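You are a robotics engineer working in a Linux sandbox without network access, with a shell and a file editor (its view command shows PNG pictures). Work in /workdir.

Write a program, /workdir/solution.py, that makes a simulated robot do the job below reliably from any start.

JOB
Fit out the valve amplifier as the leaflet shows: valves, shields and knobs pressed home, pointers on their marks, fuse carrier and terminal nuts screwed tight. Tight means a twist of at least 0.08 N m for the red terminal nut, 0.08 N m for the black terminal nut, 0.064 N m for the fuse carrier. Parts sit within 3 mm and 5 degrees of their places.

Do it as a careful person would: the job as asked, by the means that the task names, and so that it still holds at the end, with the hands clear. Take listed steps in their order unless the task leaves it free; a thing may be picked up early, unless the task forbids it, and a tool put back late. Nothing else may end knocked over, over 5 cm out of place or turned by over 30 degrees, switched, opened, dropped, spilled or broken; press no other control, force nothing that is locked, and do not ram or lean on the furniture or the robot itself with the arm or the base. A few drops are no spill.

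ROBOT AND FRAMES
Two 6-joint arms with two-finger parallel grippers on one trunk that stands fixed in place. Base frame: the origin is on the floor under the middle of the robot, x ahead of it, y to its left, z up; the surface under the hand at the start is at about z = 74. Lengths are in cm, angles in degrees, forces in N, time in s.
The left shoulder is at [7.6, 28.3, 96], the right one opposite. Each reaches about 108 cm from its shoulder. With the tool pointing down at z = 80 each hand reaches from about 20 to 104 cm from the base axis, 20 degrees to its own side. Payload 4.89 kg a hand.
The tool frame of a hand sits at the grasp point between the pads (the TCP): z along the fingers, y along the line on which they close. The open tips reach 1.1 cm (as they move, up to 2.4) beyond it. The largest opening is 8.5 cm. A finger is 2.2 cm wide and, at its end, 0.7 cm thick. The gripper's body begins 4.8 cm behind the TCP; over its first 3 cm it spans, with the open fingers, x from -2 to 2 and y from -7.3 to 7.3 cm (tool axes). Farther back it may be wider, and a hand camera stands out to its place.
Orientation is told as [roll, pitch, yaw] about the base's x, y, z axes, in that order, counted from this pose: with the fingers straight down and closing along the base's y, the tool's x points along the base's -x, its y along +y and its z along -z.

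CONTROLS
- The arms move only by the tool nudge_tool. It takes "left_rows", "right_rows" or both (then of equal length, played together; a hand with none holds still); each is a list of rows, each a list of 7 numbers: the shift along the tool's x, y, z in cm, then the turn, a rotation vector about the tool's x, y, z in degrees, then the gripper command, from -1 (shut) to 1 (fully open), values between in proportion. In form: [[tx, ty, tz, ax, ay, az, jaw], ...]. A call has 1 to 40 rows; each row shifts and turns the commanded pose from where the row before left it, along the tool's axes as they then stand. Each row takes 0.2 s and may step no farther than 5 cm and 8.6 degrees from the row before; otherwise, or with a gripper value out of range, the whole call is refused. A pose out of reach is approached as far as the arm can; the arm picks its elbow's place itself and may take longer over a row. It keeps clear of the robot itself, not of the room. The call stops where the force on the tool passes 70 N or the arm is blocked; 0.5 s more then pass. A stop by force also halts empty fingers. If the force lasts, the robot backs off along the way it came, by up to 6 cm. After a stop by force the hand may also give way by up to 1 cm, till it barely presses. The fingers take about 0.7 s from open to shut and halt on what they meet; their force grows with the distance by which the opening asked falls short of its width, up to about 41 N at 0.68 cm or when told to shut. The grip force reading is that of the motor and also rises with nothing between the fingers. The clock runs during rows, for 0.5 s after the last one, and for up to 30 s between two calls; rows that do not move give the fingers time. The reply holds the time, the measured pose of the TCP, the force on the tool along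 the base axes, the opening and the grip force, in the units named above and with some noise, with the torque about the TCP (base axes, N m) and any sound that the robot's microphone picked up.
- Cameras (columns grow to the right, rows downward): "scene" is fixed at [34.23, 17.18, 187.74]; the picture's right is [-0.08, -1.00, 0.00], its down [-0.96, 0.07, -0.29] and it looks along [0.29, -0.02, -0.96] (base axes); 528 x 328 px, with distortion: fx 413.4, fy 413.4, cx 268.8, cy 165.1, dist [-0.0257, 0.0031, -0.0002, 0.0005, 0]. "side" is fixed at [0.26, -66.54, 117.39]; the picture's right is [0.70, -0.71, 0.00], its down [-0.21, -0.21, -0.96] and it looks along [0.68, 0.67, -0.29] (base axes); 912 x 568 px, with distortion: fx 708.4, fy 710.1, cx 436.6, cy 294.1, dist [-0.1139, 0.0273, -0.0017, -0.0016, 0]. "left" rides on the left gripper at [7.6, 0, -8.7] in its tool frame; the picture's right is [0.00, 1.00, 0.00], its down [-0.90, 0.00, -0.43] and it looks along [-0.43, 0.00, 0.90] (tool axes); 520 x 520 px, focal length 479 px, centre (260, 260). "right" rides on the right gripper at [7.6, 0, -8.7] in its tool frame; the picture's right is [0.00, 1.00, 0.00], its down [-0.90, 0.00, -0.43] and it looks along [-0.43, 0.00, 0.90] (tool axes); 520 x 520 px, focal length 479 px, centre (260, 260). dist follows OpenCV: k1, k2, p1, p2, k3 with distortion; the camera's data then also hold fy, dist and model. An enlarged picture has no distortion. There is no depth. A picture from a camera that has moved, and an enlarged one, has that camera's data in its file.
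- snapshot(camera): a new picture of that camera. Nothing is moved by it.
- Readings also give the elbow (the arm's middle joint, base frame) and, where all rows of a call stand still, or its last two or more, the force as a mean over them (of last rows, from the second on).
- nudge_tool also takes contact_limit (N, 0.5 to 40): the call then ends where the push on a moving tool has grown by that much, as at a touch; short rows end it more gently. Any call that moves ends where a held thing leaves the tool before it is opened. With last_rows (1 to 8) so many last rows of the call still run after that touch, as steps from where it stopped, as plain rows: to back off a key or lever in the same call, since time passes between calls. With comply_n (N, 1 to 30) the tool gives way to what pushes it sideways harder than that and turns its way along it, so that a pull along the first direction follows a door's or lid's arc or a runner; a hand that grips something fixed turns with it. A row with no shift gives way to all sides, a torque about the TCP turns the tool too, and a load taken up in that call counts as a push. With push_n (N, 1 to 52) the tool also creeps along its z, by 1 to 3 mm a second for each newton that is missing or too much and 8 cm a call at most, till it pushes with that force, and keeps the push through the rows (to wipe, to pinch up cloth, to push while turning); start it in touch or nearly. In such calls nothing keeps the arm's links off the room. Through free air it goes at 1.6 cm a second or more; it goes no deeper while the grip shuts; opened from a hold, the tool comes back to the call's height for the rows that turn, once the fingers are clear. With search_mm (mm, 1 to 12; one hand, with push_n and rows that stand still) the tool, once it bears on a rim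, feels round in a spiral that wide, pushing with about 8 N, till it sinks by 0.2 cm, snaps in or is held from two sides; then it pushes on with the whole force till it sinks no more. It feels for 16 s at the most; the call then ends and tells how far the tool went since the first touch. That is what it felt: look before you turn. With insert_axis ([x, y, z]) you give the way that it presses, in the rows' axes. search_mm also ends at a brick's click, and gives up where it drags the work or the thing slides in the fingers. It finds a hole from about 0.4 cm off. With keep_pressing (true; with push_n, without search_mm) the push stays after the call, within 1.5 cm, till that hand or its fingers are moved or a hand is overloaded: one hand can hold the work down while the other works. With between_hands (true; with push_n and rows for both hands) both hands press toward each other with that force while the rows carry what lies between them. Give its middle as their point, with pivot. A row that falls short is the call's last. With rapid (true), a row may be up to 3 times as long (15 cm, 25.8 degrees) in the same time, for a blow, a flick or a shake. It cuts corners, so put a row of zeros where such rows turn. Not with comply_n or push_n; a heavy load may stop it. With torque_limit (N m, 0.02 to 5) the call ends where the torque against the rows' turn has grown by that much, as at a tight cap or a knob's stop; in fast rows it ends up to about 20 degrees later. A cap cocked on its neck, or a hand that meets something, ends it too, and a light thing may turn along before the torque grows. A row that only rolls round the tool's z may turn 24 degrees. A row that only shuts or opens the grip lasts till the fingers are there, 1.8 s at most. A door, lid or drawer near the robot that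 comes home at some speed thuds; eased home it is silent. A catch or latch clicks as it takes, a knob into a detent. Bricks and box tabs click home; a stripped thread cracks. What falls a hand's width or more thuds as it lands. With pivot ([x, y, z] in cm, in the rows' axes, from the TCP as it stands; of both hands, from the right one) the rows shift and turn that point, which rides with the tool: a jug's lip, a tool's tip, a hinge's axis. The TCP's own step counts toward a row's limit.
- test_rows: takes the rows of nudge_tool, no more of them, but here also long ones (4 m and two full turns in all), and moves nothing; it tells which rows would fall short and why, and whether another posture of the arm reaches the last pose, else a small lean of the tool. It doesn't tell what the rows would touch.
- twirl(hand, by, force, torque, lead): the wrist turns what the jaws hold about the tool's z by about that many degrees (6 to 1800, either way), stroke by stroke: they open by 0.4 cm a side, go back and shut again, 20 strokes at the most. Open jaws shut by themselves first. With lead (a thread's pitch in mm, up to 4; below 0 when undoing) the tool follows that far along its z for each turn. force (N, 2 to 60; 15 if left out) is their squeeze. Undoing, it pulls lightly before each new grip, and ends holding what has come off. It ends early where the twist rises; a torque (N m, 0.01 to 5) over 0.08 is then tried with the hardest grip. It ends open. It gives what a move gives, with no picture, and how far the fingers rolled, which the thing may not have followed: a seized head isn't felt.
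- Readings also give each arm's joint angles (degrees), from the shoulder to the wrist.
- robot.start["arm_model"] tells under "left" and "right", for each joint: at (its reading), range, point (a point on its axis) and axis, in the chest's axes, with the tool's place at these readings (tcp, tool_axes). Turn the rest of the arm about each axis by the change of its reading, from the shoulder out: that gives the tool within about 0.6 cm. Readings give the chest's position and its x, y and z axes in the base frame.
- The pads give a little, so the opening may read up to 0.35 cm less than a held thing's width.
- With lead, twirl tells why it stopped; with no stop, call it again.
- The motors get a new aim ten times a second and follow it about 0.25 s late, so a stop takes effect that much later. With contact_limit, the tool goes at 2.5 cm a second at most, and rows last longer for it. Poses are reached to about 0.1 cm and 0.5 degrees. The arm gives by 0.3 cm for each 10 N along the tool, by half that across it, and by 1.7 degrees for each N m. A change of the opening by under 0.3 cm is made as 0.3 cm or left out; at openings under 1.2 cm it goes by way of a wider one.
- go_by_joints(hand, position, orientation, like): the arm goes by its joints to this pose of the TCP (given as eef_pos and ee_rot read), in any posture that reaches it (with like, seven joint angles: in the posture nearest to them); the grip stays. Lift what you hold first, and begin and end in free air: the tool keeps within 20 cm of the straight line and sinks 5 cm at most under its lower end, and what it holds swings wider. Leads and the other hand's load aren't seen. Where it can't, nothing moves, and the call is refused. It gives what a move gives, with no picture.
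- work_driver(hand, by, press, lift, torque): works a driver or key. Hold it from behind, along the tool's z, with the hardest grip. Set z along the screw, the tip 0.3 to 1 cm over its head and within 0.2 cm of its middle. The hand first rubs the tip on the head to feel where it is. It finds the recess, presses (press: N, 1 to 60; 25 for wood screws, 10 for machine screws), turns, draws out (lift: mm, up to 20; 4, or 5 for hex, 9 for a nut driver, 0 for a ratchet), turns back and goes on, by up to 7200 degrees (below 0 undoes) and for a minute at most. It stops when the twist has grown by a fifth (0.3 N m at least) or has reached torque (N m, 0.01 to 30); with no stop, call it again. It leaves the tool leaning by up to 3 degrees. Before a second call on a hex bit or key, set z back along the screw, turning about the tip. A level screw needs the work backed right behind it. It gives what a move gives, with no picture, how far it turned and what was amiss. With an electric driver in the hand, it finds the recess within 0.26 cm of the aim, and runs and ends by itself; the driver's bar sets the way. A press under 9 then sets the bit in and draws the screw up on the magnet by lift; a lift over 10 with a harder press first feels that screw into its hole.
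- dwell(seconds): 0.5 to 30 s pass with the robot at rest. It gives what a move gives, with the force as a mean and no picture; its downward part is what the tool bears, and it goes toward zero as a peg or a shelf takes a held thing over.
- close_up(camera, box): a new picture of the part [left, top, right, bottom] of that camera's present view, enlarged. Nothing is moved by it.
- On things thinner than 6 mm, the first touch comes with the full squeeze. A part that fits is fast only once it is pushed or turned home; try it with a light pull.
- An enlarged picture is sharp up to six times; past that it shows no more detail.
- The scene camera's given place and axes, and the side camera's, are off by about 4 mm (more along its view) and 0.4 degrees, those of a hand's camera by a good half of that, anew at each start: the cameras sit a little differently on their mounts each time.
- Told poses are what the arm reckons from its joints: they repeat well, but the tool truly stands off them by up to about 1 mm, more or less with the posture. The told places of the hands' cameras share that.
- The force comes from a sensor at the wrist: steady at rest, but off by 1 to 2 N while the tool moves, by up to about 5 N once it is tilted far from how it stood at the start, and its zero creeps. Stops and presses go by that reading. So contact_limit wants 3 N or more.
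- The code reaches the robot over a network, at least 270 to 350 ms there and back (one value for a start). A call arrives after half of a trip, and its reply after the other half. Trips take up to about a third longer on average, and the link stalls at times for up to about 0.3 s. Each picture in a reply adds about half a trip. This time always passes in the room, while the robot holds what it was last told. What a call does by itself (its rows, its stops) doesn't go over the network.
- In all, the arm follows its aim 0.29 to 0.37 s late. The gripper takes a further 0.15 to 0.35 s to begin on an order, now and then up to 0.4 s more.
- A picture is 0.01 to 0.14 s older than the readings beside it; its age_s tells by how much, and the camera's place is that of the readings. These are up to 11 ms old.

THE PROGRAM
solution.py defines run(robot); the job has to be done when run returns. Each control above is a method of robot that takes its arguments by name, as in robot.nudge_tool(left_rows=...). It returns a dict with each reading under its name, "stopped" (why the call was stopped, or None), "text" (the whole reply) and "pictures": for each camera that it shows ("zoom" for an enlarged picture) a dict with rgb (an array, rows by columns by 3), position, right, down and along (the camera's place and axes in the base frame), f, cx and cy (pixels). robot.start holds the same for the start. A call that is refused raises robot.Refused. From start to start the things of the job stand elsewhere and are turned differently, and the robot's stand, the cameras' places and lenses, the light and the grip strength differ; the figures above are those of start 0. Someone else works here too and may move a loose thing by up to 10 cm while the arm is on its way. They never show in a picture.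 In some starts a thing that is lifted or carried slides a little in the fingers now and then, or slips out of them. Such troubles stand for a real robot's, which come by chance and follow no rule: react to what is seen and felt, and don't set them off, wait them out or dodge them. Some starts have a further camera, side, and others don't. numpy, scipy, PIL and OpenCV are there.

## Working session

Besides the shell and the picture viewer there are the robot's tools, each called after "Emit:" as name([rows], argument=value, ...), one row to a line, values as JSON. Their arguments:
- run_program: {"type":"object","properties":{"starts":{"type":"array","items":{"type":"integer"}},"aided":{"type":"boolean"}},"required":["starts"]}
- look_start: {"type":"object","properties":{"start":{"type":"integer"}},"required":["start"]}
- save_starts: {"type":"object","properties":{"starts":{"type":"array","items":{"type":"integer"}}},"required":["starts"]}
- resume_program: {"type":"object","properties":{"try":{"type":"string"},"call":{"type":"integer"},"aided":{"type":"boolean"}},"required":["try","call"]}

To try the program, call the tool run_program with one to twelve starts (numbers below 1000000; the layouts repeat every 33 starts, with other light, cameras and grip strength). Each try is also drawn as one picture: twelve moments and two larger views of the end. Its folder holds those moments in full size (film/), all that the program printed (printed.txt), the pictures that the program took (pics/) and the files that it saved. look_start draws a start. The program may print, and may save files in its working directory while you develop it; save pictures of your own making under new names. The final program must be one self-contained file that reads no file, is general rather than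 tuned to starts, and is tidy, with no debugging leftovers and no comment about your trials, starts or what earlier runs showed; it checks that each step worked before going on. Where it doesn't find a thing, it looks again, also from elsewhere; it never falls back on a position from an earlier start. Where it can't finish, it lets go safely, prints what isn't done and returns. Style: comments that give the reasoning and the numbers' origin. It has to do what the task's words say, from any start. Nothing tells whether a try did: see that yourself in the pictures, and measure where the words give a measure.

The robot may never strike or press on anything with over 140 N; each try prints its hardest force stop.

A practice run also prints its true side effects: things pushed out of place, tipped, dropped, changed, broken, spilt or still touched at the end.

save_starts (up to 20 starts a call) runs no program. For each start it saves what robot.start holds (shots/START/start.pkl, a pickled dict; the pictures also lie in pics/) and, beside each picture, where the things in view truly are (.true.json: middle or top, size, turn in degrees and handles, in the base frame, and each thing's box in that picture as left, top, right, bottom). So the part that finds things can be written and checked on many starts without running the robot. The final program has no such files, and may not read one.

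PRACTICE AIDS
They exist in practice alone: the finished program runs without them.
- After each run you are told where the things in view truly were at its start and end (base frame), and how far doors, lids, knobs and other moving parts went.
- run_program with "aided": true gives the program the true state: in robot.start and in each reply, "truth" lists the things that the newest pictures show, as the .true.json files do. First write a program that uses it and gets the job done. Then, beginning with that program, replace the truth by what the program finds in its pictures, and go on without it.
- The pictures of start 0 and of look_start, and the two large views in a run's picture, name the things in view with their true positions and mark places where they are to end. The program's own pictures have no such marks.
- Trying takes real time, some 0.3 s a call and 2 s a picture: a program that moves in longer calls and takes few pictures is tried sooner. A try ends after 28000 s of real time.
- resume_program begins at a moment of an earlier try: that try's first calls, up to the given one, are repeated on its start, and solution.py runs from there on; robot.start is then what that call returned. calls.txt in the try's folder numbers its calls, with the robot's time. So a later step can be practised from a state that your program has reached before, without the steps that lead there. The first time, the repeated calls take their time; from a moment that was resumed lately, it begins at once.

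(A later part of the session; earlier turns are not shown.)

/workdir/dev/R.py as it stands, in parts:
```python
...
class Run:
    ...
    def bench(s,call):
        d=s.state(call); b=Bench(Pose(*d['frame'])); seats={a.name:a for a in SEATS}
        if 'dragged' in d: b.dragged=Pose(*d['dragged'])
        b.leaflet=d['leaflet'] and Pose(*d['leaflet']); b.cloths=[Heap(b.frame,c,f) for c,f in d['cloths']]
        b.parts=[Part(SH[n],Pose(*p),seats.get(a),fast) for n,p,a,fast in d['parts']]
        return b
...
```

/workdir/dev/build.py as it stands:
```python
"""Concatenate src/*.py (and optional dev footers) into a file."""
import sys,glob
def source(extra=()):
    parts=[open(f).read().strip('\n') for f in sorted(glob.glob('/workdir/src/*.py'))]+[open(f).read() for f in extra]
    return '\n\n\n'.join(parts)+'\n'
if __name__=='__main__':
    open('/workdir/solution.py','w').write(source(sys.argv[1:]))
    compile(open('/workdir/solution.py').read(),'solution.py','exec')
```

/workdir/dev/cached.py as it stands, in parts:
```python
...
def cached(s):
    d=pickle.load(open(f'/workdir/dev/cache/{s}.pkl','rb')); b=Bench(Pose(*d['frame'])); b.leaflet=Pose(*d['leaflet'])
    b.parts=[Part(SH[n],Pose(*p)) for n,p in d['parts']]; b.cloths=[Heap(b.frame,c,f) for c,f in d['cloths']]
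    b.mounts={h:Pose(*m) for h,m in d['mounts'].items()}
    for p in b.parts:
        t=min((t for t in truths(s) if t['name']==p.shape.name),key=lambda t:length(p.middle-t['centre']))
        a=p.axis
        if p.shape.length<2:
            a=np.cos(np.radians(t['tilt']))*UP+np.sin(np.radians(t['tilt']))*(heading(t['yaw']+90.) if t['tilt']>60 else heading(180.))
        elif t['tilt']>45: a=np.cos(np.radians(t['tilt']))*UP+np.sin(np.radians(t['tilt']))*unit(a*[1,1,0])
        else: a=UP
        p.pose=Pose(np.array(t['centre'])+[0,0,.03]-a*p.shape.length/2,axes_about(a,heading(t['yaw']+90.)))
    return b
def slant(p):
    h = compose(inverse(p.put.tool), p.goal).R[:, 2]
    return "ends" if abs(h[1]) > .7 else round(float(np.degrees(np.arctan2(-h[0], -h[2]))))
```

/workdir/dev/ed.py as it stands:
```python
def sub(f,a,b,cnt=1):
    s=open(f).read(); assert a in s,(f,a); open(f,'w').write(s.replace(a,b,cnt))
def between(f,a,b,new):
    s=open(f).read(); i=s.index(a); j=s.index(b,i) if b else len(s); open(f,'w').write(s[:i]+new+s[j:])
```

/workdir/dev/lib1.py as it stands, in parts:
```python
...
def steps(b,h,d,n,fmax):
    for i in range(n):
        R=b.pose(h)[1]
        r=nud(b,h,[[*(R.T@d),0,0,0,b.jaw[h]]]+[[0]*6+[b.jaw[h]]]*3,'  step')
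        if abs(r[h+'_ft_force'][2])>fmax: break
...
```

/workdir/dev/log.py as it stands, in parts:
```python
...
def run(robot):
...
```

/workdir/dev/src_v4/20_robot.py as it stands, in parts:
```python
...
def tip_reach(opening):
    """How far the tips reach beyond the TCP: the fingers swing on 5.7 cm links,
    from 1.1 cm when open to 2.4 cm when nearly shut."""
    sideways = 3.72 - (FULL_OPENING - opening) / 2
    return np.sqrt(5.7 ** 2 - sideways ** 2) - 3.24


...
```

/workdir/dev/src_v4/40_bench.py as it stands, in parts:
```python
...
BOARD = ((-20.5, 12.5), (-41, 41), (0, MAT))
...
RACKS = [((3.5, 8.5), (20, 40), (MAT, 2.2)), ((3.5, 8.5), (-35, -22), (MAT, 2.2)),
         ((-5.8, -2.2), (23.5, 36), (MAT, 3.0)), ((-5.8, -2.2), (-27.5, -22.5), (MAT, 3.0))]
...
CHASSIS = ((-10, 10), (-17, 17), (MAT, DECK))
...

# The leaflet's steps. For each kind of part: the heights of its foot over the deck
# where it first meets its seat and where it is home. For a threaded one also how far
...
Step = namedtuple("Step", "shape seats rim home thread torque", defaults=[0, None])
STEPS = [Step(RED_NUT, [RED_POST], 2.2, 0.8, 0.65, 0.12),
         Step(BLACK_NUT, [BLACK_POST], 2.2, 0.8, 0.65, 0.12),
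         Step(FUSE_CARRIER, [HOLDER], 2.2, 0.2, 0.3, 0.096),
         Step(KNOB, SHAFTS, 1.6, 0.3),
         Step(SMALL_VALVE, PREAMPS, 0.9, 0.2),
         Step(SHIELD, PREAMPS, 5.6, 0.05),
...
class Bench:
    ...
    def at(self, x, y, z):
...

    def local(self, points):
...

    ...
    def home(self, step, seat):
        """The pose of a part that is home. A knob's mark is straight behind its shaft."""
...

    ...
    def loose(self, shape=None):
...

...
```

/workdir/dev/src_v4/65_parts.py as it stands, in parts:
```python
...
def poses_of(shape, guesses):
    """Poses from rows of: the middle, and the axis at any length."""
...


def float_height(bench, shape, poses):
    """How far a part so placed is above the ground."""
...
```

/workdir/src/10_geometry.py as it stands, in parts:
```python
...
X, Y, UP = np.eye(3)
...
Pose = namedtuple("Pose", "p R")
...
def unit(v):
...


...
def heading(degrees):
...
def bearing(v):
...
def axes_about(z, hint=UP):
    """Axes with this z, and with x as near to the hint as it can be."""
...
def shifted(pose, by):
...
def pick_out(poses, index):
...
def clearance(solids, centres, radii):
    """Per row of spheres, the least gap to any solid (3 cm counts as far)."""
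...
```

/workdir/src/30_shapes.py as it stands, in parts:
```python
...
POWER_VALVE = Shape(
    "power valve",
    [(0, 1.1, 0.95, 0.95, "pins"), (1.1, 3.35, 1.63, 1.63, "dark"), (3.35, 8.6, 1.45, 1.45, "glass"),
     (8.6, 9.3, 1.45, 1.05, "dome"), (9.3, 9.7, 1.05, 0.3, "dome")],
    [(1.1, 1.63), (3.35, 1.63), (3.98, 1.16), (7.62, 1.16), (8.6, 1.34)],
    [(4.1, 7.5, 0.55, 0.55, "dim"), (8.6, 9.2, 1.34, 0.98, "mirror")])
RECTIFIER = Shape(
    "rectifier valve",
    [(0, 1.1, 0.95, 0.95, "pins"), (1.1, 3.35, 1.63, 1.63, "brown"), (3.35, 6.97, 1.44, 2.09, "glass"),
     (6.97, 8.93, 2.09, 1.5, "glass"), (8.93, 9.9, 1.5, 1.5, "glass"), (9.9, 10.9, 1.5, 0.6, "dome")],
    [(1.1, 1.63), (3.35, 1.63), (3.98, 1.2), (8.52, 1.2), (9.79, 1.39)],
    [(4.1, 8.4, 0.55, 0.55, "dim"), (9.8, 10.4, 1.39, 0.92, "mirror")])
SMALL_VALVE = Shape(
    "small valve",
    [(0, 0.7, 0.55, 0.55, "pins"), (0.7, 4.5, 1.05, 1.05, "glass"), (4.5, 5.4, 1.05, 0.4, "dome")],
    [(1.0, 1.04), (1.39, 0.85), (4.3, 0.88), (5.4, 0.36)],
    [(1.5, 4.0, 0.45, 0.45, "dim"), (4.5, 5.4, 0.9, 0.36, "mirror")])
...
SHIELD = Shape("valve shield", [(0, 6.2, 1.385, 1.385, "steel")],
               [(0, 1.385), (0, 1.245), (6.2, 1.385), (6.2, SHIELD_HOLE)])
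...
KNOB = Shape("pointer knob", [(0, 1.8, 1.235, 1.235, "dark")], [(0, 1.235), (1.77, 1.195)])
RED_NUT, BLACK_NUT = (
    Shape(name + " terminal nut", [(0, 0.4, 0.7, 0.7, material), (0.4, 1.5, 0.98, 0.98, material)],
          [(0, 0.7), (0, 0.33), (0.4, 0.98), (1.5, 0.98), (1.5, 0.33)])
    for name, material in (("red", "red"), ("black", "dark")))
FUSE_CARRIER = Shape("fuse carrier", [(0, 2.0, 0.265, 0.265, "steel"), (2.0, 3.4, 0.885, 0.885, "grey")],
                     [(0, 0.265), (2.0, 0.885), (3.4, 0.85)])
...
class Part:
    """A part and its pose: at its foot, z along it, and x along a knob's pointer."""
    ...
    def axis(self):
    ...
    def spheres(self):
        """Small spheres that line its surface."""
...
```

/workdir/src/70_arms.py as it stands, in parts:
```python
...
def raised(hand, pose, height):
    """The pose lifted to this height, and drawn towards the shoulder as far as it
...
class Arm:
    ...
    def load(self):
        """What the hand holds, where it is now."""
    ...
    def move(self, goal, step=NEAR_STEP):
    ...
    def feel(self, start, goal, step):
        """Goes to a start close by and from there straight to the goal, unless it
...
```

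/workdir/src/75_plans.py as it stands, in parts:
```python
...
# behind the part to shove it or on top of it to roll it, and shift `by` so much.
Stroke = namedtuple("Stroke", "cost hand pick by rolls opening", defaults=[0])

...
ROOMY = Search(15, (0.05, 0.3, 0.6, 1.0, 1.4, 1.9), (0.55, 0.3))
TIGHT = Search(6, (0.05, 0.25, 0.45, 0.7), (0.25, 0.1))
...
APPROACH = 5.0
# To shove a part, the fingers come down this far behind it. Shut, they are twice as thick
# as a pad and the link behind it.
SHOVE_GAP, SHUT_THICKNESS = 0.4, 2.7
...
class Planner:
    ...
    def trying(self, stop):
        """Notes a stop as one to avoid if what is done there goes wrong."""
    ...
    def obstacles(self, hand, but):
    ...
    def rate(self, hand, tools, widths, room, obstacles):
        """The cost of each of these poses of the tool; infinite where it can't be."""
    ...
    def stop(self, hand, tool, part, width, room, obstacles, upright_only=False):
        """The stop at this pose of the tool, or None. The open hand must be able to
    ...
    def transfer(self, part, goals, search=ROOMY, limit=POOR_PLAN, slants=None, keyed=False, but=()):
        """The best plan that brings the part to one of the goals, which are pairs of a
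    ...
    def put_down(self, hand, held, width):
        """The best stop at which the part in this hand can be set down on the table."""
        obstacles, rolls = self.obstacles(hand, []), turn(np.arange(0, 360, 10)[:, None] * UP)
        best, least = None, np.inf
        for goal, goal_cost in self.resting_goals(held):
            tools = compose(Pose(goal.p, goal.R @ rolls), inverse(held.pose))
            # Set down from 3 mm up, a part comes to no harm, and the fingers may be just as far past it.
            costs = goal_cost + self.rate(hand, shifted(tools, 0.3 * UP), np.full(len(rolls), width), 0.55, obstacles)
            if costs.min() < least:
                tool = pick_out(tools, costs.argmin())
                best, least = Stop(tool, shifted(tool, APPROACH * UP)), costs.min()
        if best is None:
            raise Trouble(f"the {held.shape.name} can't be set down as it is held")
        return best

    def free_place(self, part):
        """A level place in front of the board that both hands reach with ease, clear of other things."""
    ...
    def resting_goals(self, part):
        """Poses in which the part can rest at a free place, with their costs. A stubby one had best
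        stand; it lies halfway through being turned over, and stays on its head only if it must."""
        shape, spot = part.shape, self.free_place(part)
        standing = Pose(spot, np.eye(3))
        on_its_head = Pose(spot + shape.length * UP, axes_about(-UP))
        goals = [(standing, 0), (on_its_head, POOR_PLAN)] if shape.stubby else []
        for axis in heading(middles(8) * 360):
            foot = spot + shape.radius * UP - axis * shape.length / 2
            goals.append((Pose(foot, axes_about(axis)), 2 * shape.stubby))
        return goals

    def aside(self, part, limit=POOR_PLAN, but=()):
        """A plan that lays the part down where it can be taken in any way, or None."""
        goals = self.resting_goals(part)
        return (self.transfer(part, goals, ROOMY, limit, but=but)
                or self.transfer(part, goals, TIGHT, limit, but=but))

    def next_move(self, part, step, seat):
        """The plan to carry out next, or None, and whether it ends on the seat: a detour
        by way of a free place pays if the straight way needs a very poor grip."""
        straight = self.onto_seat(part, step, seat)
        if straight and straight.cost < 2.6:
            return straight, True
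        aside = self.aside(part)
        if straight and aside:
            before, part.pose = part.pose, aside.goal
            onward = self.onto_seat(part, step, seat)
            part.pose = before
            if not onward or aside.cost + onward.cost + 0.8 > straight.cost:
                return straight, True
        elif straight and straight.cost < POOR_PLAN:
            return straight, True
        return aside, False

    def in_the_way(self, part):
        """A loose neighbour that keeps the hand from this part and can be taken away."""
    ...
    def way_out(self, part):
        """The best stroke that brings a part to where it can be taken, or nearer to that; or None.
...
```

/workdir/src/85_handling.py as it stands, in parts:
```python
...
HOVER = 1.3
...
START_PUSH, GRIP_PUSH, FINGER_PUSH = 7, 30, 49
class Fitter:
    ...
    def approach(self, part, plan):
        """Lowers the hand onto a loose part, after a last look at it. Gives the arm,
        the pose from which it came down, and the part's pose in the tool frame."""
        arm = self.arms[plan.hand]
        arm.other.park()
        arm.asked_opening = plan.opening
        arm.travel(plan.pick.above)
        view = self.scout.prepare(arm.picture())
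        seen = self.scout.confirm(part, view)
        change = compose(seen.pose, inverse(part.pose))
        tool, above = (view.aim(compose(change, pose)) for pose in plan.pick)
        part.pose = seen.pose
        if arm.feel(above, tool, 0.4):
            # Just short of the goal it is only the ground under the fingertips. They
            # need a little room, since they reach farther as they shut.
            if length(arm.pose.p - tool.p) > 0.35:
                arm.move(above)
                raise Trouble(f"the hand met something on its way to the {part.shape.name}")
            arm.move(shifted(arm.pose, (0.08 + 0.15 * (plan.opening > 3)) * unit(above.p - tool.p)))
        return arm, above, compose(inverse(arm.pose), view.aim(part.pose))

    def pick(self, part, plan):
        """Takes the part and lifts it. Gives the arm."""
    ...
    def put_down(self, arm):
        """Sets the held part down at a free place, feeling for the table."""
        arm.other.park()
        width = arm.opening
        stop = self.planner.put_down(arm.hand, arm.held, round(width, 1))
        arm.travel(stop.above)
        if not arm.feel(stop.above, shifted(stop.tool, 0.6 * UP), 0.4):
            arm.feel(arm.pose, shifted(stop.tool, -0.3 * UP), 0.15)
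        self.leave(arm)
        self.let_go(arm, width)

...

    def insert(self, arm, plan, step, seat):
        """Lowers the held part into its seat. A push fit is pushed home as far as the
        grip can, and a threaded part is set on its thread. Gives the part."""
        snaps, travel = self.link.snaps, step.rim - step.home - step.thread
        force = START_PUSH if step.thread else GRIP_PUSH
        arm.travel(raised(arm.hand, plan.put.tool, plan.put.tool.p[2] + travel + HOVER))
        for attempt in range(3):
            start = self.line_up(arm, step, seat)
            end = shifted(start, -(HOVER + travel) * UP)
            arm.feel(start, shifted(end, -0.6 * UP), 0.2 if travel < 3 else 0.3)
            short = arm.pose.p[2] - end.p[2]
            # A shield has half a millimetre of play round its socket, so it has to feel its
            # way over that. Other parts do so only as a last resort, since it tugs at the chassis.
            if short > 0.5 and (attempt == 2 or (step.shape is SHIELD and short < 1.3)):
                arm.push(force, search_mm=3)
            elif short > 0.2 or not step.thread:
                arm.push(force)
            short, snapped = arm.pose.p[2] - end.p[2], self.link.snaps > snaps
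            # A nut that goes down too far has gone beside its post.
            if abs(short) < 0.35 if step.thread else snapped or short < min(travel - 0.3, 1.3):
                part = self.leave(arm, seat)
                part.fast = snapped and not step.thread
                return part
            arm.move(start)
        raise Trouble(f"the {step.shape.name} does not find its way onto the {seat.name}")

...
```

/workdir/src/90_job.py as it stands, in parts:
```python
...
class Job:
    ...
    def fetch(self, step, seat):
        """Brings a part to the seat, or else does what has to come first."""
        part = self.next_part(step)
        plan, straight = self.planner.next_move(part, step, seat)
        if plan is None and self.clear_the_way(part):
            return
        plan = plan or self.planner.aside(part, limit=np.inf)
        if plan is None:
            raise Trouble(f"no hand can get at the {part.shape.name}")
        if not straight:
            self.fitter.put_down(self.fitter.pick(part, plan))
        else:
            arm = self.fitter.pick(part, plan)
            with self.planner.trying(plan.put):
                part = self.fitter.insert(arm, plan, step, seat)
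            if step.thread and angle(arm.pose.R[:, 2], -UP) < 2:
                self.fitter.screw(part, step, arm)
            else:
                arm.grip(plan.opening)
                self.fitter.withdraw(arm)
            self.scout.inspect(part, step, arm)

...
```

```bash
cd /workdir; cat > /tmp/e2.py <<'E'
import sys; sys.path.insert(0,'/workdir/dev')
from ed import *
P='src/75_plans.py'; H='src/85_handling.py'; J='src/90_job.py'
sub(P,'"cost hand pick by rolls opening", defaults=[0])','"cost hand pick by rolls opening width", defaults=[0, 0])')
sub(H,'''            arm.move(shifted(arm.pose, (0.08 + 0.15 * (plan.opening > 3)) * unit(above.p - tool.p)))
''','''            room = tip_reach(plan.width) - tip_reach(plan.opening) + 0.1
            arm.move(shifted(arm.pose, room * unit(above.p - tool.p)))
''')
sub(J,'''            with self.planner.trying(plan.put):
                part = self.fitter.insert(arm, plan, step, seat)
''','''            arm.travel(raised(arm.hand, plan.put.tool, plan.put.tool.p[2] + step.travel + HOVER))
            with self.planner.trying(plan.put):
                part = self.fitter.insert(arm, step, seat)
''')
sub(H,'def insert(self, arm, plan, step, seat):','def insert(self, arm, step, seat):')
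sub(H,'''        snaps, travel = self.link.snaps, step.rim - step.home - step.thread
        force = START_PUSH if step.thread else GRIP_PUSH
        arm.travel(raised(arm.hand, plan.put.tool, plan.put.tool.p[2] + travel + HOVER))
''','''        snaps, travel = self.link.snaps, step.travel
        force = START_PUSH if step.thread else GRIP_PUSH
''')
B='src/40_bench.py'
between(B,"# The leaflet's steps.",'STEPS = [','''
@dataclass(frozen=True, eq=False)
class Step:
    """One of the leaflet's steps: a kind of part and the seats that it goes on."""
    shape: Shape
    seats: list
    rim: float  # the height of its foot over the deck where it first meets its seat
    home: float  # the same when it is home
    thread: float = 0.0  # how much of that way its thread draws it down
    torque: float = None  # half as much again as the job asks, for the error of the wrist's reading

    @property
    def travel(self):
        """How far it is pushed into its seat."""
        return self.rim - self.home - self.thread


''')
E
python /tmp/e2.py; cd dev; cat > stuck.py <<'E'
"""stuck.py seed n: drop parts at random by walls; run the planning loop on the model only."""
from cached import *
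rng=np.random.default_rng(int(sys.argv[1])); N=int(sys.argv[2]); only=sys.argv[3:] 
SHP=[RED_NUT,FUSE_CARRIER,KNOB,SMALL_VALVE,SHIELD,RECTIFIER,POWER_VALVE]
if only: SHP=[s for s in SHP if any(o in s.name for o in only)]
def sample(b,shape):
    walls=[CHASSIS,CHASSIS,*RACKS,BOARD]
    while True:
        (x0,x1),(y0,y1),(_,z)=walls[rng.integers(len(walls))]
        t=rng.random(); k=rng.integers(4)
        p,n=[((x0,y0+t*(y1-y0)),(-1,0)),((x1,y0+t*(y1-y0)),(1,0)),((x0+t*(x1-x0),y0),(0,-1)),((x0+t*(x1-x0),y1),(0,1))][k]
        n=b.frame.R@np.array([*n,0.]); m=rng.random()
        ax=heading(bearing(n)+90+rng.choice([0,180])+rng.normal()*(12 if rng.random()<.6 else 60)) if (m<.5 or not shape.stubby) else UP*(1 if m<.75 else -1)
        for d in np.arange(0.3,6,0.05):
            g=np.r_[b.at(*p,0)+d*n,ax][None]; g[:,2]-=float_height(b,shape,poses_of(shape,g))
            part=Part(shape,pick_out(poses_of(shape,g),0)); low=(part.spheres()[0][:,2]-.25).min()
            if low<74+z-.2:
                c,r=part.spheres()
                if clearance(b.obstacles()+b.cloths,c+.1*UP,r)>0.02:
                    part.pose=shifted(part.pose,n*rng.choice([0,0,.2,.5])); c,r=part.spheres()
                    if clearance(b.obstacles()+b.cloths,c+.1*UP,r)>0.0: return part
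                    break
for i in range(N):
    s=int(rng.integers(33)); b=cached(s); shape=SHP[rng.integers(len(SHP))]
    step=next(a for a in STEPS if a.shape is shape); seat=step.seats[0]
    for st in STEPS[:STEPS.index(step)]:
        for q in st.seats:
            p=b.loose(st.shape)[0]; p.seat=q; p.pose=b.home(st,q)
    b.parts.remove(b.loose(shape)[0]); part=sample(b,shape); b.parts.append(part); P=Planner(b)
    txt=f"{s:2d} {shape.name[:8]:8s} {b.local(part.middle).round(1)} {(part.axis).round(1)}:"; t0=time.time()
    for k in range(7):
        plan,straight=P.next_move(part,step,seat)
        if plan is None:
            if w:=P.way_out(part):
                txt+=f" {'ROLL' if w.rolls else 'SHOVE'}({w.cost:.1f} {w.by[:2].round(1)})"; part.pose=shifted(part.pose,w.by/2 if w.rolls else w.by-SHOVE_GAP*unit(w.by)); continue
            if o:=P.in_the_way(part):
                txt+=' NEIGHBOUR'; o.pose=P.aside(o).goal; continue
            plan=P.aside(part,limit=np.inf); txt+=' LAST'
            if plan is None: txt+=' STUCK'; break
        txt+=f" {'seat' if straight else 'aside'}({plan.cost:.1f} s{slant(plan)} r{(plan.opening-plan.width)/2:.2f})"
        if straight: break
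        part.pose=plan.goal
    else: txt+=' LOOP'
    print(txt,f'{time.time()-t0:.0f}s',flush=True)
E
(timeout 560 python stuck.py 1 60 > /tmp/s1.txt 2>&1 &); timeout 560 python stuck.py 2 60 nut fuse knob > /tmp/s2.txt 2>&1; sleep 5; cat /tmp/s1.txt /tmp/s2.txt | cut -c1-200
```

```text
15 small va [ -5.3 -21.3   1.9] [-0.9 -0.5  0. ]: SHOVE(2.1 [-3.4 -0. ]) seat(1.8 s60 r0.55) 3s
 8 pointer  [-5.7 21.7  1.7] [-0. -0. -1.]: SHOVE(4.1 [-3.4 -0. ]) aside(3.8 s120 r0.55) aside(1.7 s-60 r0.55) seat(0.1 s0 r0.55) 15s
17 rectifie [ 2.  35.8  2.9] [ 0. -1.  0.]: seat(2.0 s60 r0.55) 1s
 6 small va [-11.9   8.5   6.4] [ 0.9 -0.5  0. ]: seat(0.7 s45 r0.55) 0s
23 pointer  [  4.9 -40.1   1.7] [-0. -0. -1.]: SHOVE(4.8 [-3.4  0. ]) aside(4.0 s-135 r0.55) aside(1.7 s-60 r0.55) seat(0.1 s0 r0.55) 6s
13 small va [ 2.  32.5  1.9] [ 0.1 -1.   0. ]: aside(2.2 s-90 r0.10) seat(1.7 s60 r0.55) 1s
23 small va [ 15.3 -35.9   1.1] [-0.1 -1.   0. ]: aside(2.1 s90 r0.55) seat(1.7 s60 r0.55) 1s
11 rectifie [  9.9 -26.6   2.9] [ 0. -1.  0.]: seat(3.0 s60 r0.55) 1s
21 rectifie [ -2.3 -20.8   2.9] [-1.   0.1  0. ]: aside(0.9 s-105 r0.55) seat(1.6 s45 r0.55) 2s
19 power va [11.9  5.9  2.4] [-0.1 -1.   0. ]: LAST STUCK 8s
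 8 valve sh [ -5.  -21.    2.2] [1.  0.1 0. ]: aside(1.6 s90 r0.55) seat(1.3 s60 r0.55) 2s
12 rectifie [ 7.  18.8  2.9] [ 1. -0.  0.]: aside(2.4 s90 r0.55) seat(1.6 s45 r0.55) 1s
13 valve sh [-22.1  10.8   1.4] [-0.1  1.   0. ]: seat(2.7 s60 r0.55) 2s
32 red term [11.6 -8.3  1.8] [0.2 1.  0. ]: aside(4.1 sends r0.10) seat(1.2 s45 r0.55) 1s
 4 red term [ 9.7 28.4  1.8] [ 0.6 -0.8  0. ]: ROLL(4.0 [2.5 2.1]) aside(2.6 s-90 r0.30) seat(1.2 s45 r0.55) 7s
23 valve sh [-3.7 37.7  2.2] [1. 0. 0.]: aside(1.2 s90 r0.55) seat(1.3 s30 r0.55) 1s
 2 small va [  1.2 -33.3   1.9] [-0.4 -0.9  0. ]: seat(2.4 s60 r0.30) 0s
26 small va [-21.6  38.1   1.1] [0.2 1.  0. ]: aside(1.4 s-90 r0.55) seat(1.7 s60 r0.55) 1s
31 rectifie [-8.6 28.4  2.9] [ 0.2 -1.   0. ]: seat(2.2 s45 r0.55) 0s
 0 valve sh [ -3.9 -29.1   2.2] [1.  0.1 0. ]: aside(1.2 s90 r0.55) seat(1.3 s30 r0.55) 1s
 0 power va [-4.5 37.5  2.4] [1. 0. 0.]: seat(2.4 s45 r0.55) 0s
 0 red term [11.2 16.   1.8] [ 0.1 -1.   0. ]: LAST STUCK 5s
15 power va [12.6 -4.4  2.2] [-0.3 -0.9  0. ]: LAST STUCK 7s
 4 pointer  [-3.6 37.3  1.7] [-0. -0. -1.]: LAST aside(5.2 s180 r0.55) aside(3.7 s120 r0.55) aside(1.7 s-60 r0.55) seat(0.1 s0 r0.55) 15s
24 red term [-1.2 27.1  1.8] [-1.  -0.2  0. ]: NEIGHBOUR aside(3.6 s-90 r0.30) seat(1.2 s45 r0.55) 5s
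17 small va [ -3.9 -20.6   1.9] [ 0.8 -0.6  0. ]: aside(1.8 s90 r0.55) seat(1.7 s60 r0.55) 1s
18 valve sh [-12.2 -12.4   2.2] [-0.3 -1.   0. ]: seat(3.4 s60 r0.30) 1s
14 power va [-25.   37.2   1.6] [ 0.9 -0.5  0. ]: seat(0.9 s30 r0.55) 0s
 0 red term [-11.   -4.8   1.5] [0. 0. 1.]: seat(2.5 s45 r0.55) 0s
 1 fuse car [ -9.7 -27.3   1.7] [-0.1 -1.   0. ]: aside(1.1 s-90 r0.10) seat(1.9 s60 r0.55) 2s
 0 pointer  [11.5 -9.6  2. ] [-0.  1.  0.]: aside(3.4 sends r0.25) aside(1.7 s-60 r0.55) seat(0.1 s0 r0.55) 3s
 0 valve sh [ -0.3 -27.2   2.2] [-0.  1.  0.]: aside(0.7 s105 r0.55) seat(1.3 s30 r0.55) 1s
 4 red term [ 9.7 26.8  1.8] [-0.6 -0.8  0. ]: ROLL(3.4 [ 2.5 -2. ]) aside(3.0 s90 r0.30) seat(1.2 s45 r0.55) 7s
20 power va [-7.7 18.8  2.4] [-1.  0.  0.]: seat(2.3 s30 r0.55) 0s
 1 valve sh [  0.2 -23.6   2.2] [-0.2 -1.   0. ]: aside(1.4 s-90 r0.55) seat(1.3 s30 r0.55) 1s
 0 small va [12.6 15.8  1.9] [ 0.9 -0.5  0. ]: aside(2.7 s-105 r0.30) seat(1.7 s60 r0.55) 1s
 2 valve sh [12.9 -7.6  2.2] [ 0.4 -0.9  0. ]: LAST STUCK 7s
18 small va [-5.4 42.   1.1] [1. 0. 0.]: aside(3.1 s-75 r0.55) seat(1.7 s60 r0.55) 1s
20 pointer  [-2.  18.8  1.7] [0. 0. 1.]: aside(0.5 s15 r0.55) seat(0.1 s0 r0.55) 1s
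 6 valve sh [-12.2 -15.2   2.2] [0.3 1.  0. ]: aside(1.3 s105 r0.55) seat(1.3 s30 r0.55) 1s
 9 pointer  [11.5  2.6  2. ] [-0.5 -0.9  0. ]: LAST STUCK 5s
24 rectifie [12.1 10.4  2.9] [-0. -1.  0.]: LAST STUCK 7s
 8 fuse car [  9.3 -28.2   2.5] [1.  0.2 0. ]: seat(1.6 s60 r0.55) 0s
 9 power va [ -3.5 -42.6   1.6] [1.  0.2 0. ]: seat(2.7 s60 r0.55) 1s
20 rectifie [  3.7 -38.9   3.1] [-0.6 -0.8  0. ]: seat(1.7 s60 r0.55) 0s
30 fuse car [-1.3 25.5  1.7] [0. 1. 0.]: NEIGHBOUR aside(2.1 sends r0.25) seat(1.9 s60 r0.55) 8s
22 power va [-2.9 20.5  7. ] [-0.6  0.8  0. ]: seat(0.7 s45 r0.55) 1s
22 small va [ -0.5 -25.7   1.9] [ 0.2 -1.   0. ]: aside(2.3 s-90 r0.30) seat(1.7 s60 r0.55) 1s
15 rectifie [ 6.6 44.3  2.4] [-0.6  0.8  0. ]: seat(2.3 s60 r0.55) 0s
12 rectifie [ -7.1 -42.    2.1] [1.  0.2 0. ]: seat(2.2 s60 r0.55) 0s
 9 red term [11.2 47.3  1. ] [ 1.  -0.2  0. ]: aside(4.0 sends r0.25) seat(1.2 s45 r0.55) 1s
10 power va [ 16.  -36.9   1.7] [ 0.8 -0.6  0. ]: seat(1.1 s60 r0.55) 0s
10 small va [  4.8 -36.8   1.9] [1.  0.1 0. ]: aside(2.1 s-90 r0.55) seat(1.7 s60 r0.55) 1s
13 red term [  2.3 -24.6   1.5] [0. 0. 1.]: seat(0.9 s15 r0.55) 0s
26 power va [-12.2 -13.5   2.4] [-0.1 -1.   0. ]: seat(2.8 s45 r0.30) 1s
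17 red term [ 6.3 18.5  1.8] [-1.  -0.2  0. ]: LAST STUCK 5s
 7 fuse car [-6.9 18.5  1.7] [-0.9 -0.4  0. ]: aside(1.3 s-90 r0.10) seat(1.9 s60 r0.55) 2s
11 power va [-7.7 25.5  2.4] [ 0.2 -1.   0. ]: aside(1.4 s90 r0.55) seat(0.9 s30 r0.55) 1s
12 fuse car [ 11.3 -41.5   1.1] [-0.7 -0.7  0. ]: seat(2.7 s60 r0.30) 1s
11 fuse car [  7.5 -40.4   1.7] [-1.  -0.1  0. ]: aside(1.5 sends r0.25) seat(1.9 s60 r0.55) 1s
27 red term [11.3 10.7  1.8] [-0.2  1.   0. ]: LAST STUCK 4s
29 red term [  9.4 -26.5   1.5] [0. 0. 1.]: SHOVE(1.4 [-0.   6.4]) seat(0.3 s0 r0.55) 6s
 4 pointer  [  6.8 -20.7   1.7] [0. 0. 1.]: seat(2.0 s0 r0.55) 0s
30 pointer  [ -7.6 -41.9   1.2] [1.  0.2 0. ]: aside(3.3 s90 r0.55) aside(2.0 s45 r0.55) seat(0.1 s0 r0.55) 3s
28 pointer  [13.7 34.8  1.2] [-0.4 -0.9  0. ]: aside(3.3 s-90 r0.55) aside(1.7 s-60 r0.55) seat(0.1 s0 r0.55) 2s
31 red term [  6.9 -20.8   1.5] [-0. -0. -1.]: LAST aside(5.8 s180 r0.55) LAST aside(5.2 s180 r0.55) LAST aside(5.2 s180 r0.55) LAST aside(5.2 s180 r0.55) LAST aside(5.2 s180 r0.55) LAST aside(5.2 s18
21 fuse car [ 6.1 41.5  1.7] [ 0.9 -0.4  0. ]: aside(4.1 s-105 r0.30) seat(1.9 s60 r0.55) 1s
20 red term [ -6.9 -25.    1.8] [0.1 1.  0. ]: aside(4.0 sends r0.25) seat(1.2 s45 r0.55) 1s
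 3 fuse car [  4.  -18.5   1.7] [1.  0.2 0. ]: aside(1.4 s90 r0.10) seat(1.9 s60 r0.55) 1s
32 pointer  [-3.  37.8  2. ] [-1.  -0.1  0. ]: aside(3.1 sends r0.25) aside(2.0 s45 r0.55) seat(0.1 s0 r0.55) 3s
19 red term [-9.6 18.3  1.8] [ 0.9 -0.3  0. ]: SHOVE(4.2 [-3.4 -0. ]) aside(2.3 s90 r0.55) seat(1.2 s45 r0.55) 9s
20 fuse car [  8.2 -19.1   1.7] [1.  0.1 0. ]: aside(1.2 s90 r0.25) seat(1.9 s60 r0.55) 1s
31 fuse car [ 3.8 18.3  1.7] [ 1.  -0.3  0. ]: aside(2.9 s120 r0.10) seat(1.9 s60 r0.55) 1s
25 red term [10.9 -6.9  1.5] [-0. -0. -1.]: LAST STUCK 3s
16 red term [-10.7 -22.6   1.8] [-0.1 -1.   0. ]: aside(4.0 sends r0.25) seat(1.2 s45 r0.55) 1s
32 fuse car [ -5.8 -27.8   1.7] [-1.   0.1  0. ]: seat(2.7 s45 r0.55) 1s
 8 fuse car [11.6 13.9  1.7] [-0.5  0.9  0. ]: LAST STUCK 7s
31 pointer  [-7.5 25.8  2. ] [ 0.4 -0.9  0. ]: aside(3.7 sends r0.25) aside(2.0 s45 r0.55) seat(0.1 s0 r0.55) 3s
 8 pointer  [-11.7  16.2   1.7] [0. 0. 1.]: seat(0.2 s0 r0.55) 0s
 2 red term [-11.7   4.1   1.8] [ 0.7 -0.7  0. ]: aside(4.2 s90 r0.10) seat(1.2 s45 r0.55) 1s
18 fuse car [ -4.3 -21.7   1.7] [1.  0.3 0. ]: aside(2.1 sends r0.25) seat(1.9 s60 r0.55) 1s
29 fuse car [  7.1 -36.1   1.7] [ 1.  -0.1  0. ]: aside(2.1 sends r0.25) seat(1.9 s60 r0.55) 1s
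 0 red term [13.4 14.   1. ] [0.4 0.9 0. ]: LAST STUCK 4s
 3 red term [ 10.6 -42.    0.7] [0. 0. 1.]: seat(0.8 s15 r0.55) 0s
19 fuse car [ 3.9 18.9  1.7] [-1. -0.  0.]: aside(2.7 sends r0.25) seat(1.9 s60 r0.55) 1s
 9 pointer  [-7.5 25.4  2. ] [-0.7 -0.7  0. ]: aside(2.9 s-60 r0.10) seat(0.1 s0 r0.55) 1s
 3 pointer  [ 4.8 41.5  2. ] [0.8 0.6 0. ]: aside(2.2 s45 r0.30) seat(0.1 s0 r0.55) 1s
 2 pointer  [-11.2   0.6   1.7] [0. 0. 1.]: aside(1.1 s15 r0.55) seat(0.1 s0 r0.55) 1s
16 fuse car [13.7 19.4  0.9] [ 0.2 -1.   0. ]: LAST STUCK 4s
27 fuse car [-20.  -41.7   0.9] [-1.  -0.2  0. ]: seat(2.0 s60 r0.55) 0s
23 red term [-11.1 -14.4   1.8] [0.1 1.  0. ]: ROLL(4.9 [-0.8  0.1]) aside(4.1 sends r0.25) seat(1.2 s45 r0.55) 9s
16 red term [-12.5  41.7   1. ] [-1.  -0.1  0. ]: aside(3.2 s-90 r0.55) seat(1.2 s45 r0.55) 1s
 5 pointer  [ -3.6 -21.2   1.7] [-0. -0. -1.]: SHOVE(4.4 [-6.4  0. ]) aside(3.7 s120 r0.55) aside(1.7 s-60 r0.55) seat(0.1 s0 r0.55) 10s
 1 fuse car [  4.7 -17.8   1.7] [ 1.  -0.2  0. ]: ROLL(2.9 [-0.2 -0.8]) SHOVE(3.9 [ 6.4 -0. ]) aside(1.9 s90 r0.30) seat(1.9 s60 r0.55) 12s
 4 red term [-11.4  -2.3   1.5] [0. 0. 1.]: seat(0.6 s15 r0.55) 0s
32 pointer  [16.8 40.   0.9] [0. 0. 1.]: seat(0.4 s0 r0.55) 0s
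19 fuse car [ 2.3 21.3  1.7] [ 0.2 -1.   0. ]: aside(1.5 s-90 r0.10) seat(1.9 s60 r0.55) 1s
17 red term [ -4.2 -41.7   1.5] [-0.5 -0.8  0. ]: seat(2.3 s60 r0.55) 0s
28 pointer  [11.9  4.9  2. ] [0.3 0.9 0. ]: LAST STUCK 4s
32 red term [-21.8 -26.3   1. ] [0.4 0.9 0. ]: aside(3.2 s-90 r0.55) seat(1.2 s45 r0.55) 1s
17 fuse car [11.1  7.9  1.7] [-0.2 -1.   0. ]: LAST STUCK 6s
32 pointer  [-7.3 27.3  2. ] [1.  0.1 0. ]: aside(2.2 s-90 r0.55) aside(2.0 s45 r0.55) seat(0.1 s0 r0.55) 3s
14 red term [-3.  18.   1.5] [-0. -0. -1.]: LAST aside(7.1 s165 r0.10) LAST aside(5.2 s180 r0.55) LAST aside(5.2 s180 r0.55) LAST aside(5.2 s180 r0.55) LAST aside(5.2 s180 r0.55) LAST aside(5.2 s180 r
 1 red term [ 10.  -31.7   1.8] [0.1 1.  0. ]: aside(3.5 sends r0.25) seat(1.2 s45 r0.55) 1s
31 pointer  [-11.2  -2.4   1.7] [0. 0. 1.]: aside(1.1 s15 r0.55) seat(0.1 s0 r0.55) 1s
 5 fuse car [ 11.  -14.6   1.7] [0.2 1.  0. ]: SHOVE(3.3 [-0.  -3.4]) aside(1.5 s-105 r0.25) seat(1.9 s60 r0.55) 6s
31 red term [-11.  -12.9   1.5] [-0. -0. -1.]: LAST STUCK 5s
22 red term [ 5.5 18.8  1.5] [0. 0. 1.]: seat(0.9 s15 r0.55) 0s
19 pointer  [-4.6 42.5  0.9] [0. 0. 1.]: aside(0.2 s0 r0.55) seat(0.1 s0 r0.55) 1s
17 red term [ 9.6 29.1  1.5] [0. 0. 1.]: seat(2.2 s15 r0.30) 0s
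22 fuse car [-1.5 35.4  1.7] [ 0.4 -0.9  0. ]: aside(1.4 sends r0.25) seat(1.9 s60 r0.55) 1s
31 pointer  [11.5 -4.5  2. ] [0.7 0.7 0. ]: LAST STUCK 4s
11 pointer  [  7.7 -40.8   1.7] [0. 0. 1.]: seat(1.7 s0 r0.55) 0s
 7 fuse car [ -4.5 -32.6   1.7] [-0.9  0.4  0. ]: aside(0.9 s-90 r0.25) seat(1.9 s60 r0.55) 1s
 3 fuse car [-6.9 42.   0.9] [1.  0.1 0. ]: aside(3.9 s90 r0.30) seat(1.9 s60 r0.55) 1s
 4 pointer  [-7.2 25.3  2. ] [ 0.2 -1.   0. ]: aside(3.7 sends r0.25) aside(2.0 s45 r0.55) seat(0.1 s0 r0.55) 3s
 6 pointer  [ -3.2 -29.3   2. ] [1.  0.1 0. ]: aside(3.1 sends r0.25) aside(1.7 s-60 r0.55) seat(0.1 s0 r0.55) 3s
10 pointer  [ 14.1 -24.4   0.9] [0. 0. 1.]: seat(0.1 s0 r0.55) 0s
 1 fuse car [  5.  -18.5   1.7] [1. 0. 0.]: aside(1.6 s90 r0.10) seat(1.9 s60 r0.55) 1s
24 pointer  [ -7.5 -26.4   1.7] [-0. -0. -1.]: aside(3.9 s120 r0.55) aside(1.7 s-60 r0.55) seat(0.1 s0 r0.55) 3s
```

```bash
cd /workdir; cat > /tmp/e3.py <<'E'
import sys; sys.path.insert(0,'/workdir/dev')
from ed import *
P='src/75_plans.py'; H='src/85_handling.py'
sub(P,'''# To shove a part,''','''# Let go from this height, a part comes to no harm; so the fingers may reach as far below it.
DROP = 0.35
# To shove a part,''')
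sub(P,'''            # Set down from 3 mm up, a part comes to no harm, and the fingers may be just as far past it.
            costs = goal_cost + self.rate(hand, shifted(tools, 0.3 * UP), np.full(len(rolls), width), 0.55, obstacles)
''','''            costs = goal_cost + self.rate(hand, tools, np.full(len(rolls), width), 0.25, obstacles)
''')
sub(P,'''        """Poses in which the part can rest at a free place, with their costs. A stubby one had best
        stand; it lies halfway through being turned over, and stays on its head only if it must."""
        shape, spot = part.shape, self.free_place(part)
''','''        """Poses in which to let the part go at a free place, with their costs. A stubby one had best
        stand; it lies halfway through being turned over, and stays on its head only if it must."""
        shape, spot = part.shape, self.free_place(part) + DROP * UP
''')
sub(P,'before, part.pose = part.pose, aside.goal','before, part.pose = part.pose, shifted(aside.goal, -DROP * UP)')
sub(H,'''        if not arm.feel(stop.above, shifted(stop.tool, 0.6 * UP), 0.4):
            arm.feel(arm.pose, shifted(stop.tool, -0.3 * UP), 0.15)
''','''        if not arm.feel(stop.above, shifted(stop.tool, DROP * UP), 0.4):
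            arm.feel(arm.pose, shifted(stop.tool, -2 * DROP * UP), 0.15)
''')
sub('dev/stuck.py','part.pose=plan.goal','part.pose=shifted(plan.goal,-DROP*UP)')
E
python /tmp/e3.py; cd dev; cat > x2.py <<'E'
from cached import *
b=cached(3)
for shape in (RED_NUT,KNOB):
  for ax in (-UP,X,Y):
    for at in ((-30,0),(-30,30),(-15,-20),(0,-50),(20,40)):
        part=b.loose(shape)[0]; g=np.r_[b.at(*at,0),ax][None]; g[:,2]-=float_height(b,shape,poses_of(shape,g)); part.pose=pick_out(poses_of(shape,g),0)
        P=Planner(b); out=[]
        for search in (ROOMY,TIGHT):
            p=P.transfer(part,P.resting_goals(part),search,np.inf); out.append(p and f"{p.cost:.1f} s{slant(p)} r{(p.opening-p.width)/2:.2f} goal z {p.goal.R[2,2]:.0f}")
        print(shape.name,ax,at,out,flush=True)
E
python x2.py
```

```text
red terminal nut [-0. -0. -1.] (-30, 0) ['4.4 s120 r0.55 goal z 0', '4.6 s120 r0.25 goal z 0']
red terminal nut [-0. -0. -1.] (-30, 30) ['4.4 s120 r0.55 goal z 0', '4.6 s120 r0.25 goal z 0']
red terminal nut [-0. -0. -1.] (-15, -20) ['4.4 s120 r0.55 goal z 0', '4.6 s120 r0.25 goal z 0']
red terminal nut [-0. -0. -1.] (0, -50) ['12.2 s135 r0.55 goal z 0', '12.2 s120 r0.25 goal z 0']
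red terminal nut [-0. -0. -1.] (20, 40) ['4.4 s120 r0.55 goal z 0', '4.6 s120 r0.25 goal z 0']
red terminal nut [1. 0. 0.] (-30, 0) ['2.0 s-60 r0.55 goal z 1', '2.3 s-60 r0.25 goal z 1']
red terminal nut [1. 0. 0.] (-30, 30) ['2.0 s-60 r0.55 goal z 1', '2.3 s-60 r0.25 goal z 1']
red terminal nut [1. 0. 0.] (-15, -20) ['2.2 s-90 r0.55 goal z 0', '2.5 s-90 r0.25 goal z 0']
red terminal nut [1. 0. 0.] (0, -50) ['9.5 s45 r0.55 goal z 1', '9.8 s45 r0.25 goal z 1']
red terminal nut [1. 0. 0.] (20, 40) ['2.2 s90 r0.55 goal z 0', '2.5 s90 r0.25 goal z 0']
red terminal nut [0. 1. 0.] (-30, 0) ['2.0 s-60 r0.55 goal z 1', '2.3 s-60 r0.25 goal z 1']
red terminal nut [0. 1. 0.] (-30, 30) ['2.0 s-60 r0.55 goal z 1', '2.3 s-60 r0.25 goal z 1']
red terminal nut [0. 1. 0.] (-15, -20) ['2.2 s-90 r0.55 goal z 0', '2.5 s-90 r0.25 goal z 0']
red terminal nut [0. 1. 0.] (0, -50) ['9.2 s-60 r0.55 goal z 1', '9.6 s-60 r0.25 goal z 1']
red terminal nut [0. 1. 0.] (20, 40) ['2.0 s-60 r0.55 goal z 1', '2.3 s-60 r0.25 goal z 1']
pointer knob [-0. -0. -1.] (-30, 0) ['3.2 s120 r0.55 goal z 0', '3.3 s120 r0.25 goal z 0']
pointer knob [-0. -0. -1.] (-30, 30) ['3.2 s120 r0.55 goal z 0', '3.3 s120 r0.25 goal z 0']
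pointer knob [-0. -0. -1.] (-15, -20) ['3.2 s120 r0.55 goal z 0', '3.3 s120 r0.25 goal z 0']
pointer knob [-0. -0. -1.] (0, -50) ['10.5 s135 r0.55 goal z 0', '10.7 s120 r0.25 goal z 0']
pointer knob [-0. -0. -1.] (20, 40) ['3.2 s120 r0.55 goal z 0', '3.3 s120 r0.25 goal z 0']
pointer knob [1. 0. 0.] (-30, 0) ['1.3 s-60 r0.55 goal z 1', '1.7 s-60 r0.25 goal z 1']
pointer knob [1. 0. 0.] (-30, 30) ['1.3 s-60 r0.55 goal z 1', '1.7 s-60 r0.25 goal z 1']
pointer knob [1. 0. 0.] (-15, -20) ['2.2 s-90 r0.55 goal z 0', '2.0 s-60 r0.10 goal z 1']
pointer knob [1. 0. 0.] (0, -50) ['8.8 s45 r0.55 goal z 1', '9.1 s45 r0.25 goal z 1']
pointer knob [1. 0. 0.] (20, 40) ['2.2 s90 r0.55 goal z 0', '2.4 s90 r0.25 goal z 0']
pointer knob [0. 1. 0.] (-30, 0) ['1.3 s-60 r0.55 goal z 1', '1.7 s-60 r0.25 goal z 1']
pointer knob [0. 1. 0.] (-30, 30) ['1.3 s-60 r0.55 goal z 1', '1.7 s-60 r0.25 goal z 1']
pointer knob [0. 1. 0.] (-15, -20) ['2.2 s-90 r0.55 goal z 0', '2.2 s-60 r0.25 goal z 1']
pointer knob [0. 1. 0.] (0, -50) ['8.5 s-60 r0.55 goal z 1', '8.9 s-60 r0.25 goal z 1']
pointer knob [0. 1. 0.] (20, 40) ['1.3 s-60 r0.55 goal z 1', '1.7 s-60 r0.25 goal z 1']
```

```bash
cd /workdir; cat > /tmp/e4.py <<'E'
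import sys; sys.path.insert(0,'/workdir/dev')
from ed import *
P='src/75_plans.py'
sub(P,'''        goals = self.resting_goals(part)
        return (self''','''        # For a part on its head, to lie is a step forward.
        goals = [(goal, max(cost - 2 * (part.axis[2] < -0.5), 0)) for goal, cost in self.resting_goals(part)]
        return (self''')
E
python /tmp/e4.py; cd dev; cat > x3.py <<'E'
from R import *
r=Run('018_start115'); b=r.bench(164); part=b.loose(FUSE_CARRIER)[0]; ax=unit(np.array([-.35,-.94,0])); part.pose=Pose(np.array([71.52,24.62,75.63])-ax*1.7,axes_about(ax))
P=Planner(b); t=time.time(); w=P.way_out(part); print(w and (w.cost,w.hand,w.by,w.rolls,w.pick.tool.p-part.middle,w.pick.tool.R),time.time()-t)
r=Run('018_start110'); b=r.bench(425); P=Planner(b)
for part in b.loose():
    t=time.time(); w=P.way_out(part); print(part.middle,part.axis,w and (w.cost,w.hand,w.by,w.rolls,w.pick.tool.p-part.middle,w.pick.tool.R),time.time()-t)
r=Run('018_start103'); b=r.bench(413); P=Planner(b)
for part in b.loose():
    t=time.time(); w=P.way_out(part); print(part.middle,part.axis,w and (w.cost,w.hand,w.by,w.rolls,w.pick.tool.p-part.middle,w.pick.tool.R),time.time()-t)
E
(timeout 500 python stuck.py 3 50 nut knob > /tmp/s1.txt 2>&1 &); python x3.py; timeout 300 python stuck.py 4 40 fuse valve > /tmp/s2.txt 2>&1; cat /tmp/s1.txt /tmp/s2.txt | grep -E "LAST|ROLL|SHOVE|LOOP|NEIGH|Error|line" | cut -c1-170; wc -l /tmp/s?.txt; ls; grep -l "b64encode" *.py
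```

```text
(np.float64(2.5633064946769557), 'left', array([-0.75,  0.28,  0.  ]), True, array([-0.73, -0.8 ,  3.62]), array([[-0.97,  0.26,  0.  ],
       [ 0.26,  0.97,  0.  ],
       [ 0.  ,  0.  , -1.  ]])) 8.137418985366821
[ 83.62 -58.06  75.76] [ 0.99 -0.16  0.03] (np.float64(1.9438811781566836), 'right', array([0.5 , 3.16, 0.  ]), True, array([-2.76, -0.37,  4.28]), array([[ 0.26,  0.97,  0.  ],
       [ 0.97, -0.26,  0.  ],
       [ 0.  ,  0.  , -1.  ]])) 8.48338508605957
[ 64.91 -48.24  75.56] [ 1.    0.01 -0.03] (np.float64(2.2169993191186412), 'right', array([0. , 3.2, 0. ]), True, array([-2.67, -0.82,  4.44]), array([[-0.,  1.,  0.],
       [ 1.,  0.,  0.],
       [ 0.,  0., -1.]])) 16.562203407287598
 3 red term [  9.5 -28.8   1.5] [0. 0. 1.]: SHOVE(1.5 [0.  6.4]) seat(0.4 s0 r0.55) 5s
25 red term [ 7.  19.   1.8] [-0.9 -0.3  0. ]: LAST STUCK 4s
15 red term [ 4.  18.   1.5] [-0. -0. -1.]: LAST STUCK 4s
16 red term [11.1 -0.2  1.5] [-0. -0. -1.]: LAST STUCK 3s
27 red term [ 5.3 19.   1.5] [0. 0. 1.]: LAST STUCK 5s
 5 red term [-11.1  14.7   1.8] [0.1 1.  0. ]: SHOVE(4.6 [0.  3.4]) aside(3.0 s-45 r0.25) seat(0.2 s0 r0.55) 10s
24 red term [11.   6.9  1.8] [ 0. -1.  0.]: LAST STUCK 4s
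15 red term [13.4 35.4  0.7] [0. 0. 1.]: NEIGHBOUR aside(2.0 s0 r0.30) seat(0.2 s0 r0.55) 5s
27 power va [12.4 -4.2  2.2] [-0.3  1.   0. ]: LAST STUCK 6s
11 small va [ -2.6 -18.1   1.9] [-1.  0.  0.]: ROLL(3.4 [-0.  -1.3]) SHOVE(3.8 [-6.4  0.1]) aside(2.7 s-90 r0.10) seat(1.7 s60 r0.55) 31s
17 rectifie [12.5  8.7  2.4] [ 0.2 -1.   0. ]: LAST STUCK 7s
23 fuse car [-1.4 29.8  1.7] [ 0.1 -1.   0. ]: SHOVE(2.4 [-0.  -6.4]) aside(1.0 s-90 r0.55) seat(1.9 s60 r0.55) 10s
28 power va [12.1 10.9  2.3] [-0.2  1.   0. ]: LAST STUCK 6s
  50 /tmp/s1.txt
  40 /tmp/s2.txt
  90 total
D.py
R.py
S.py
ba.py
ba2.pkl
ba2.py
ba3.py
ba4.py
bare.py
build.py
c1.py
c2.py
cache
cached.py
cal005.pkl
chain.py
cl2.py
cl3.py
cloth.py
cmd.py
col.pkl
drift.py
dry.py
e1.py
e10.py
e2.py
e3.py
e4.py
e5.py
e6.py
e7.py
e7data.py
e8.py
e9.py
ed.py
fake.py
felt.py
fi.py
g.py
ih.py
ih2.py
ins.py
io_.py
kin.py
lab.py
labels.pkl
lib0.py
lib1.py
log.py
m.py
mk7.py
mont.py
moved.py
moved2.py
n.py
o1.py
o10.py
o11.py
o12.py
o13.py
o2.py
o3.py
o4.py
o5.py
o6.py
o7.py
o8.py
o9.py
obs.py
off.py
opt.py
p1.py
p2.py
pr.py
q1.py
q2.py
q3.py
q4.py
q5.py
r1.py
r2.py
r3.py
r4.py
r5.py
r6.py
scan.py
selfc.py
src_v1
src_v2
src_v3
src_v4
st.py
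stuck.py
summ.py
t1.py
t2.py
t3.py
t4.py
t5.py
t6.py
t7.py
t_lean.py
t_rec.py
tilt.py
truth.py
v.py
wo.py
wo2.py
x1.py
x2.py
x3.py
```

```bash
cd /workdir; cat > dev/resume.py <<'E'
"""resume.py run call [limit]: dev build that resumes with the state saved last before this call"""
import sys,glob,pickle,base64,zlib,subprocess
d=glob.glob('/workdir/runs/'+sys.argv[1])[0]; states=pickle.load(open(d+'/states.pkl','rb')); call=int(sys.argv[2])
s=max((a for a in states if a['call']<=call),key=lambda a:a['call'])
open('/tmp/res.py','w').write(f"_RESUME = {base64.b64encode(zlib.compress(pickle.dumps(s))).decode()!r}\n_LIMIT = {sys.argv[3] if len(sys.argv)>3 else 1}\n")
subprocess.run(['python','/workdir/dev/build.py','/tmp/res.py',*sys.argv[4:],'/workdir/dev/log.py']); print('state of call',s['call'],'left',s['left'])
E
python dev/resume.py 018_start115 162; sed -n '158,168p' runs/018_start115/calls.txt | cut -c1-150; sed -n '420,426p' runs/018_start110/calls.txt | cut -c1-150
```

```text
state of call 148 left 16
158 764.2 s nudge_tool
159 765.9 s nudge_tool
160 767.8 s nudge_tool
161 769.6 s nudge_tool
162 769.9 s snapshot
163 774.2 s nudge_tool
164 774.5 s snapshot
165 781.4 s nudge_tool
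166 781.7 s snapshot
167 785.3 s nudge_tool
168 785.6 s snapshot
420 1510.7 s snapshot
421 1513.3 s nudge_tool
422 1516.7 s nudge_tool
423 1516.9 s snapshot
424 1520.9 s nudge_tool
425 1521.2 s snapshot
426 1535.5 s nudge_tool
```

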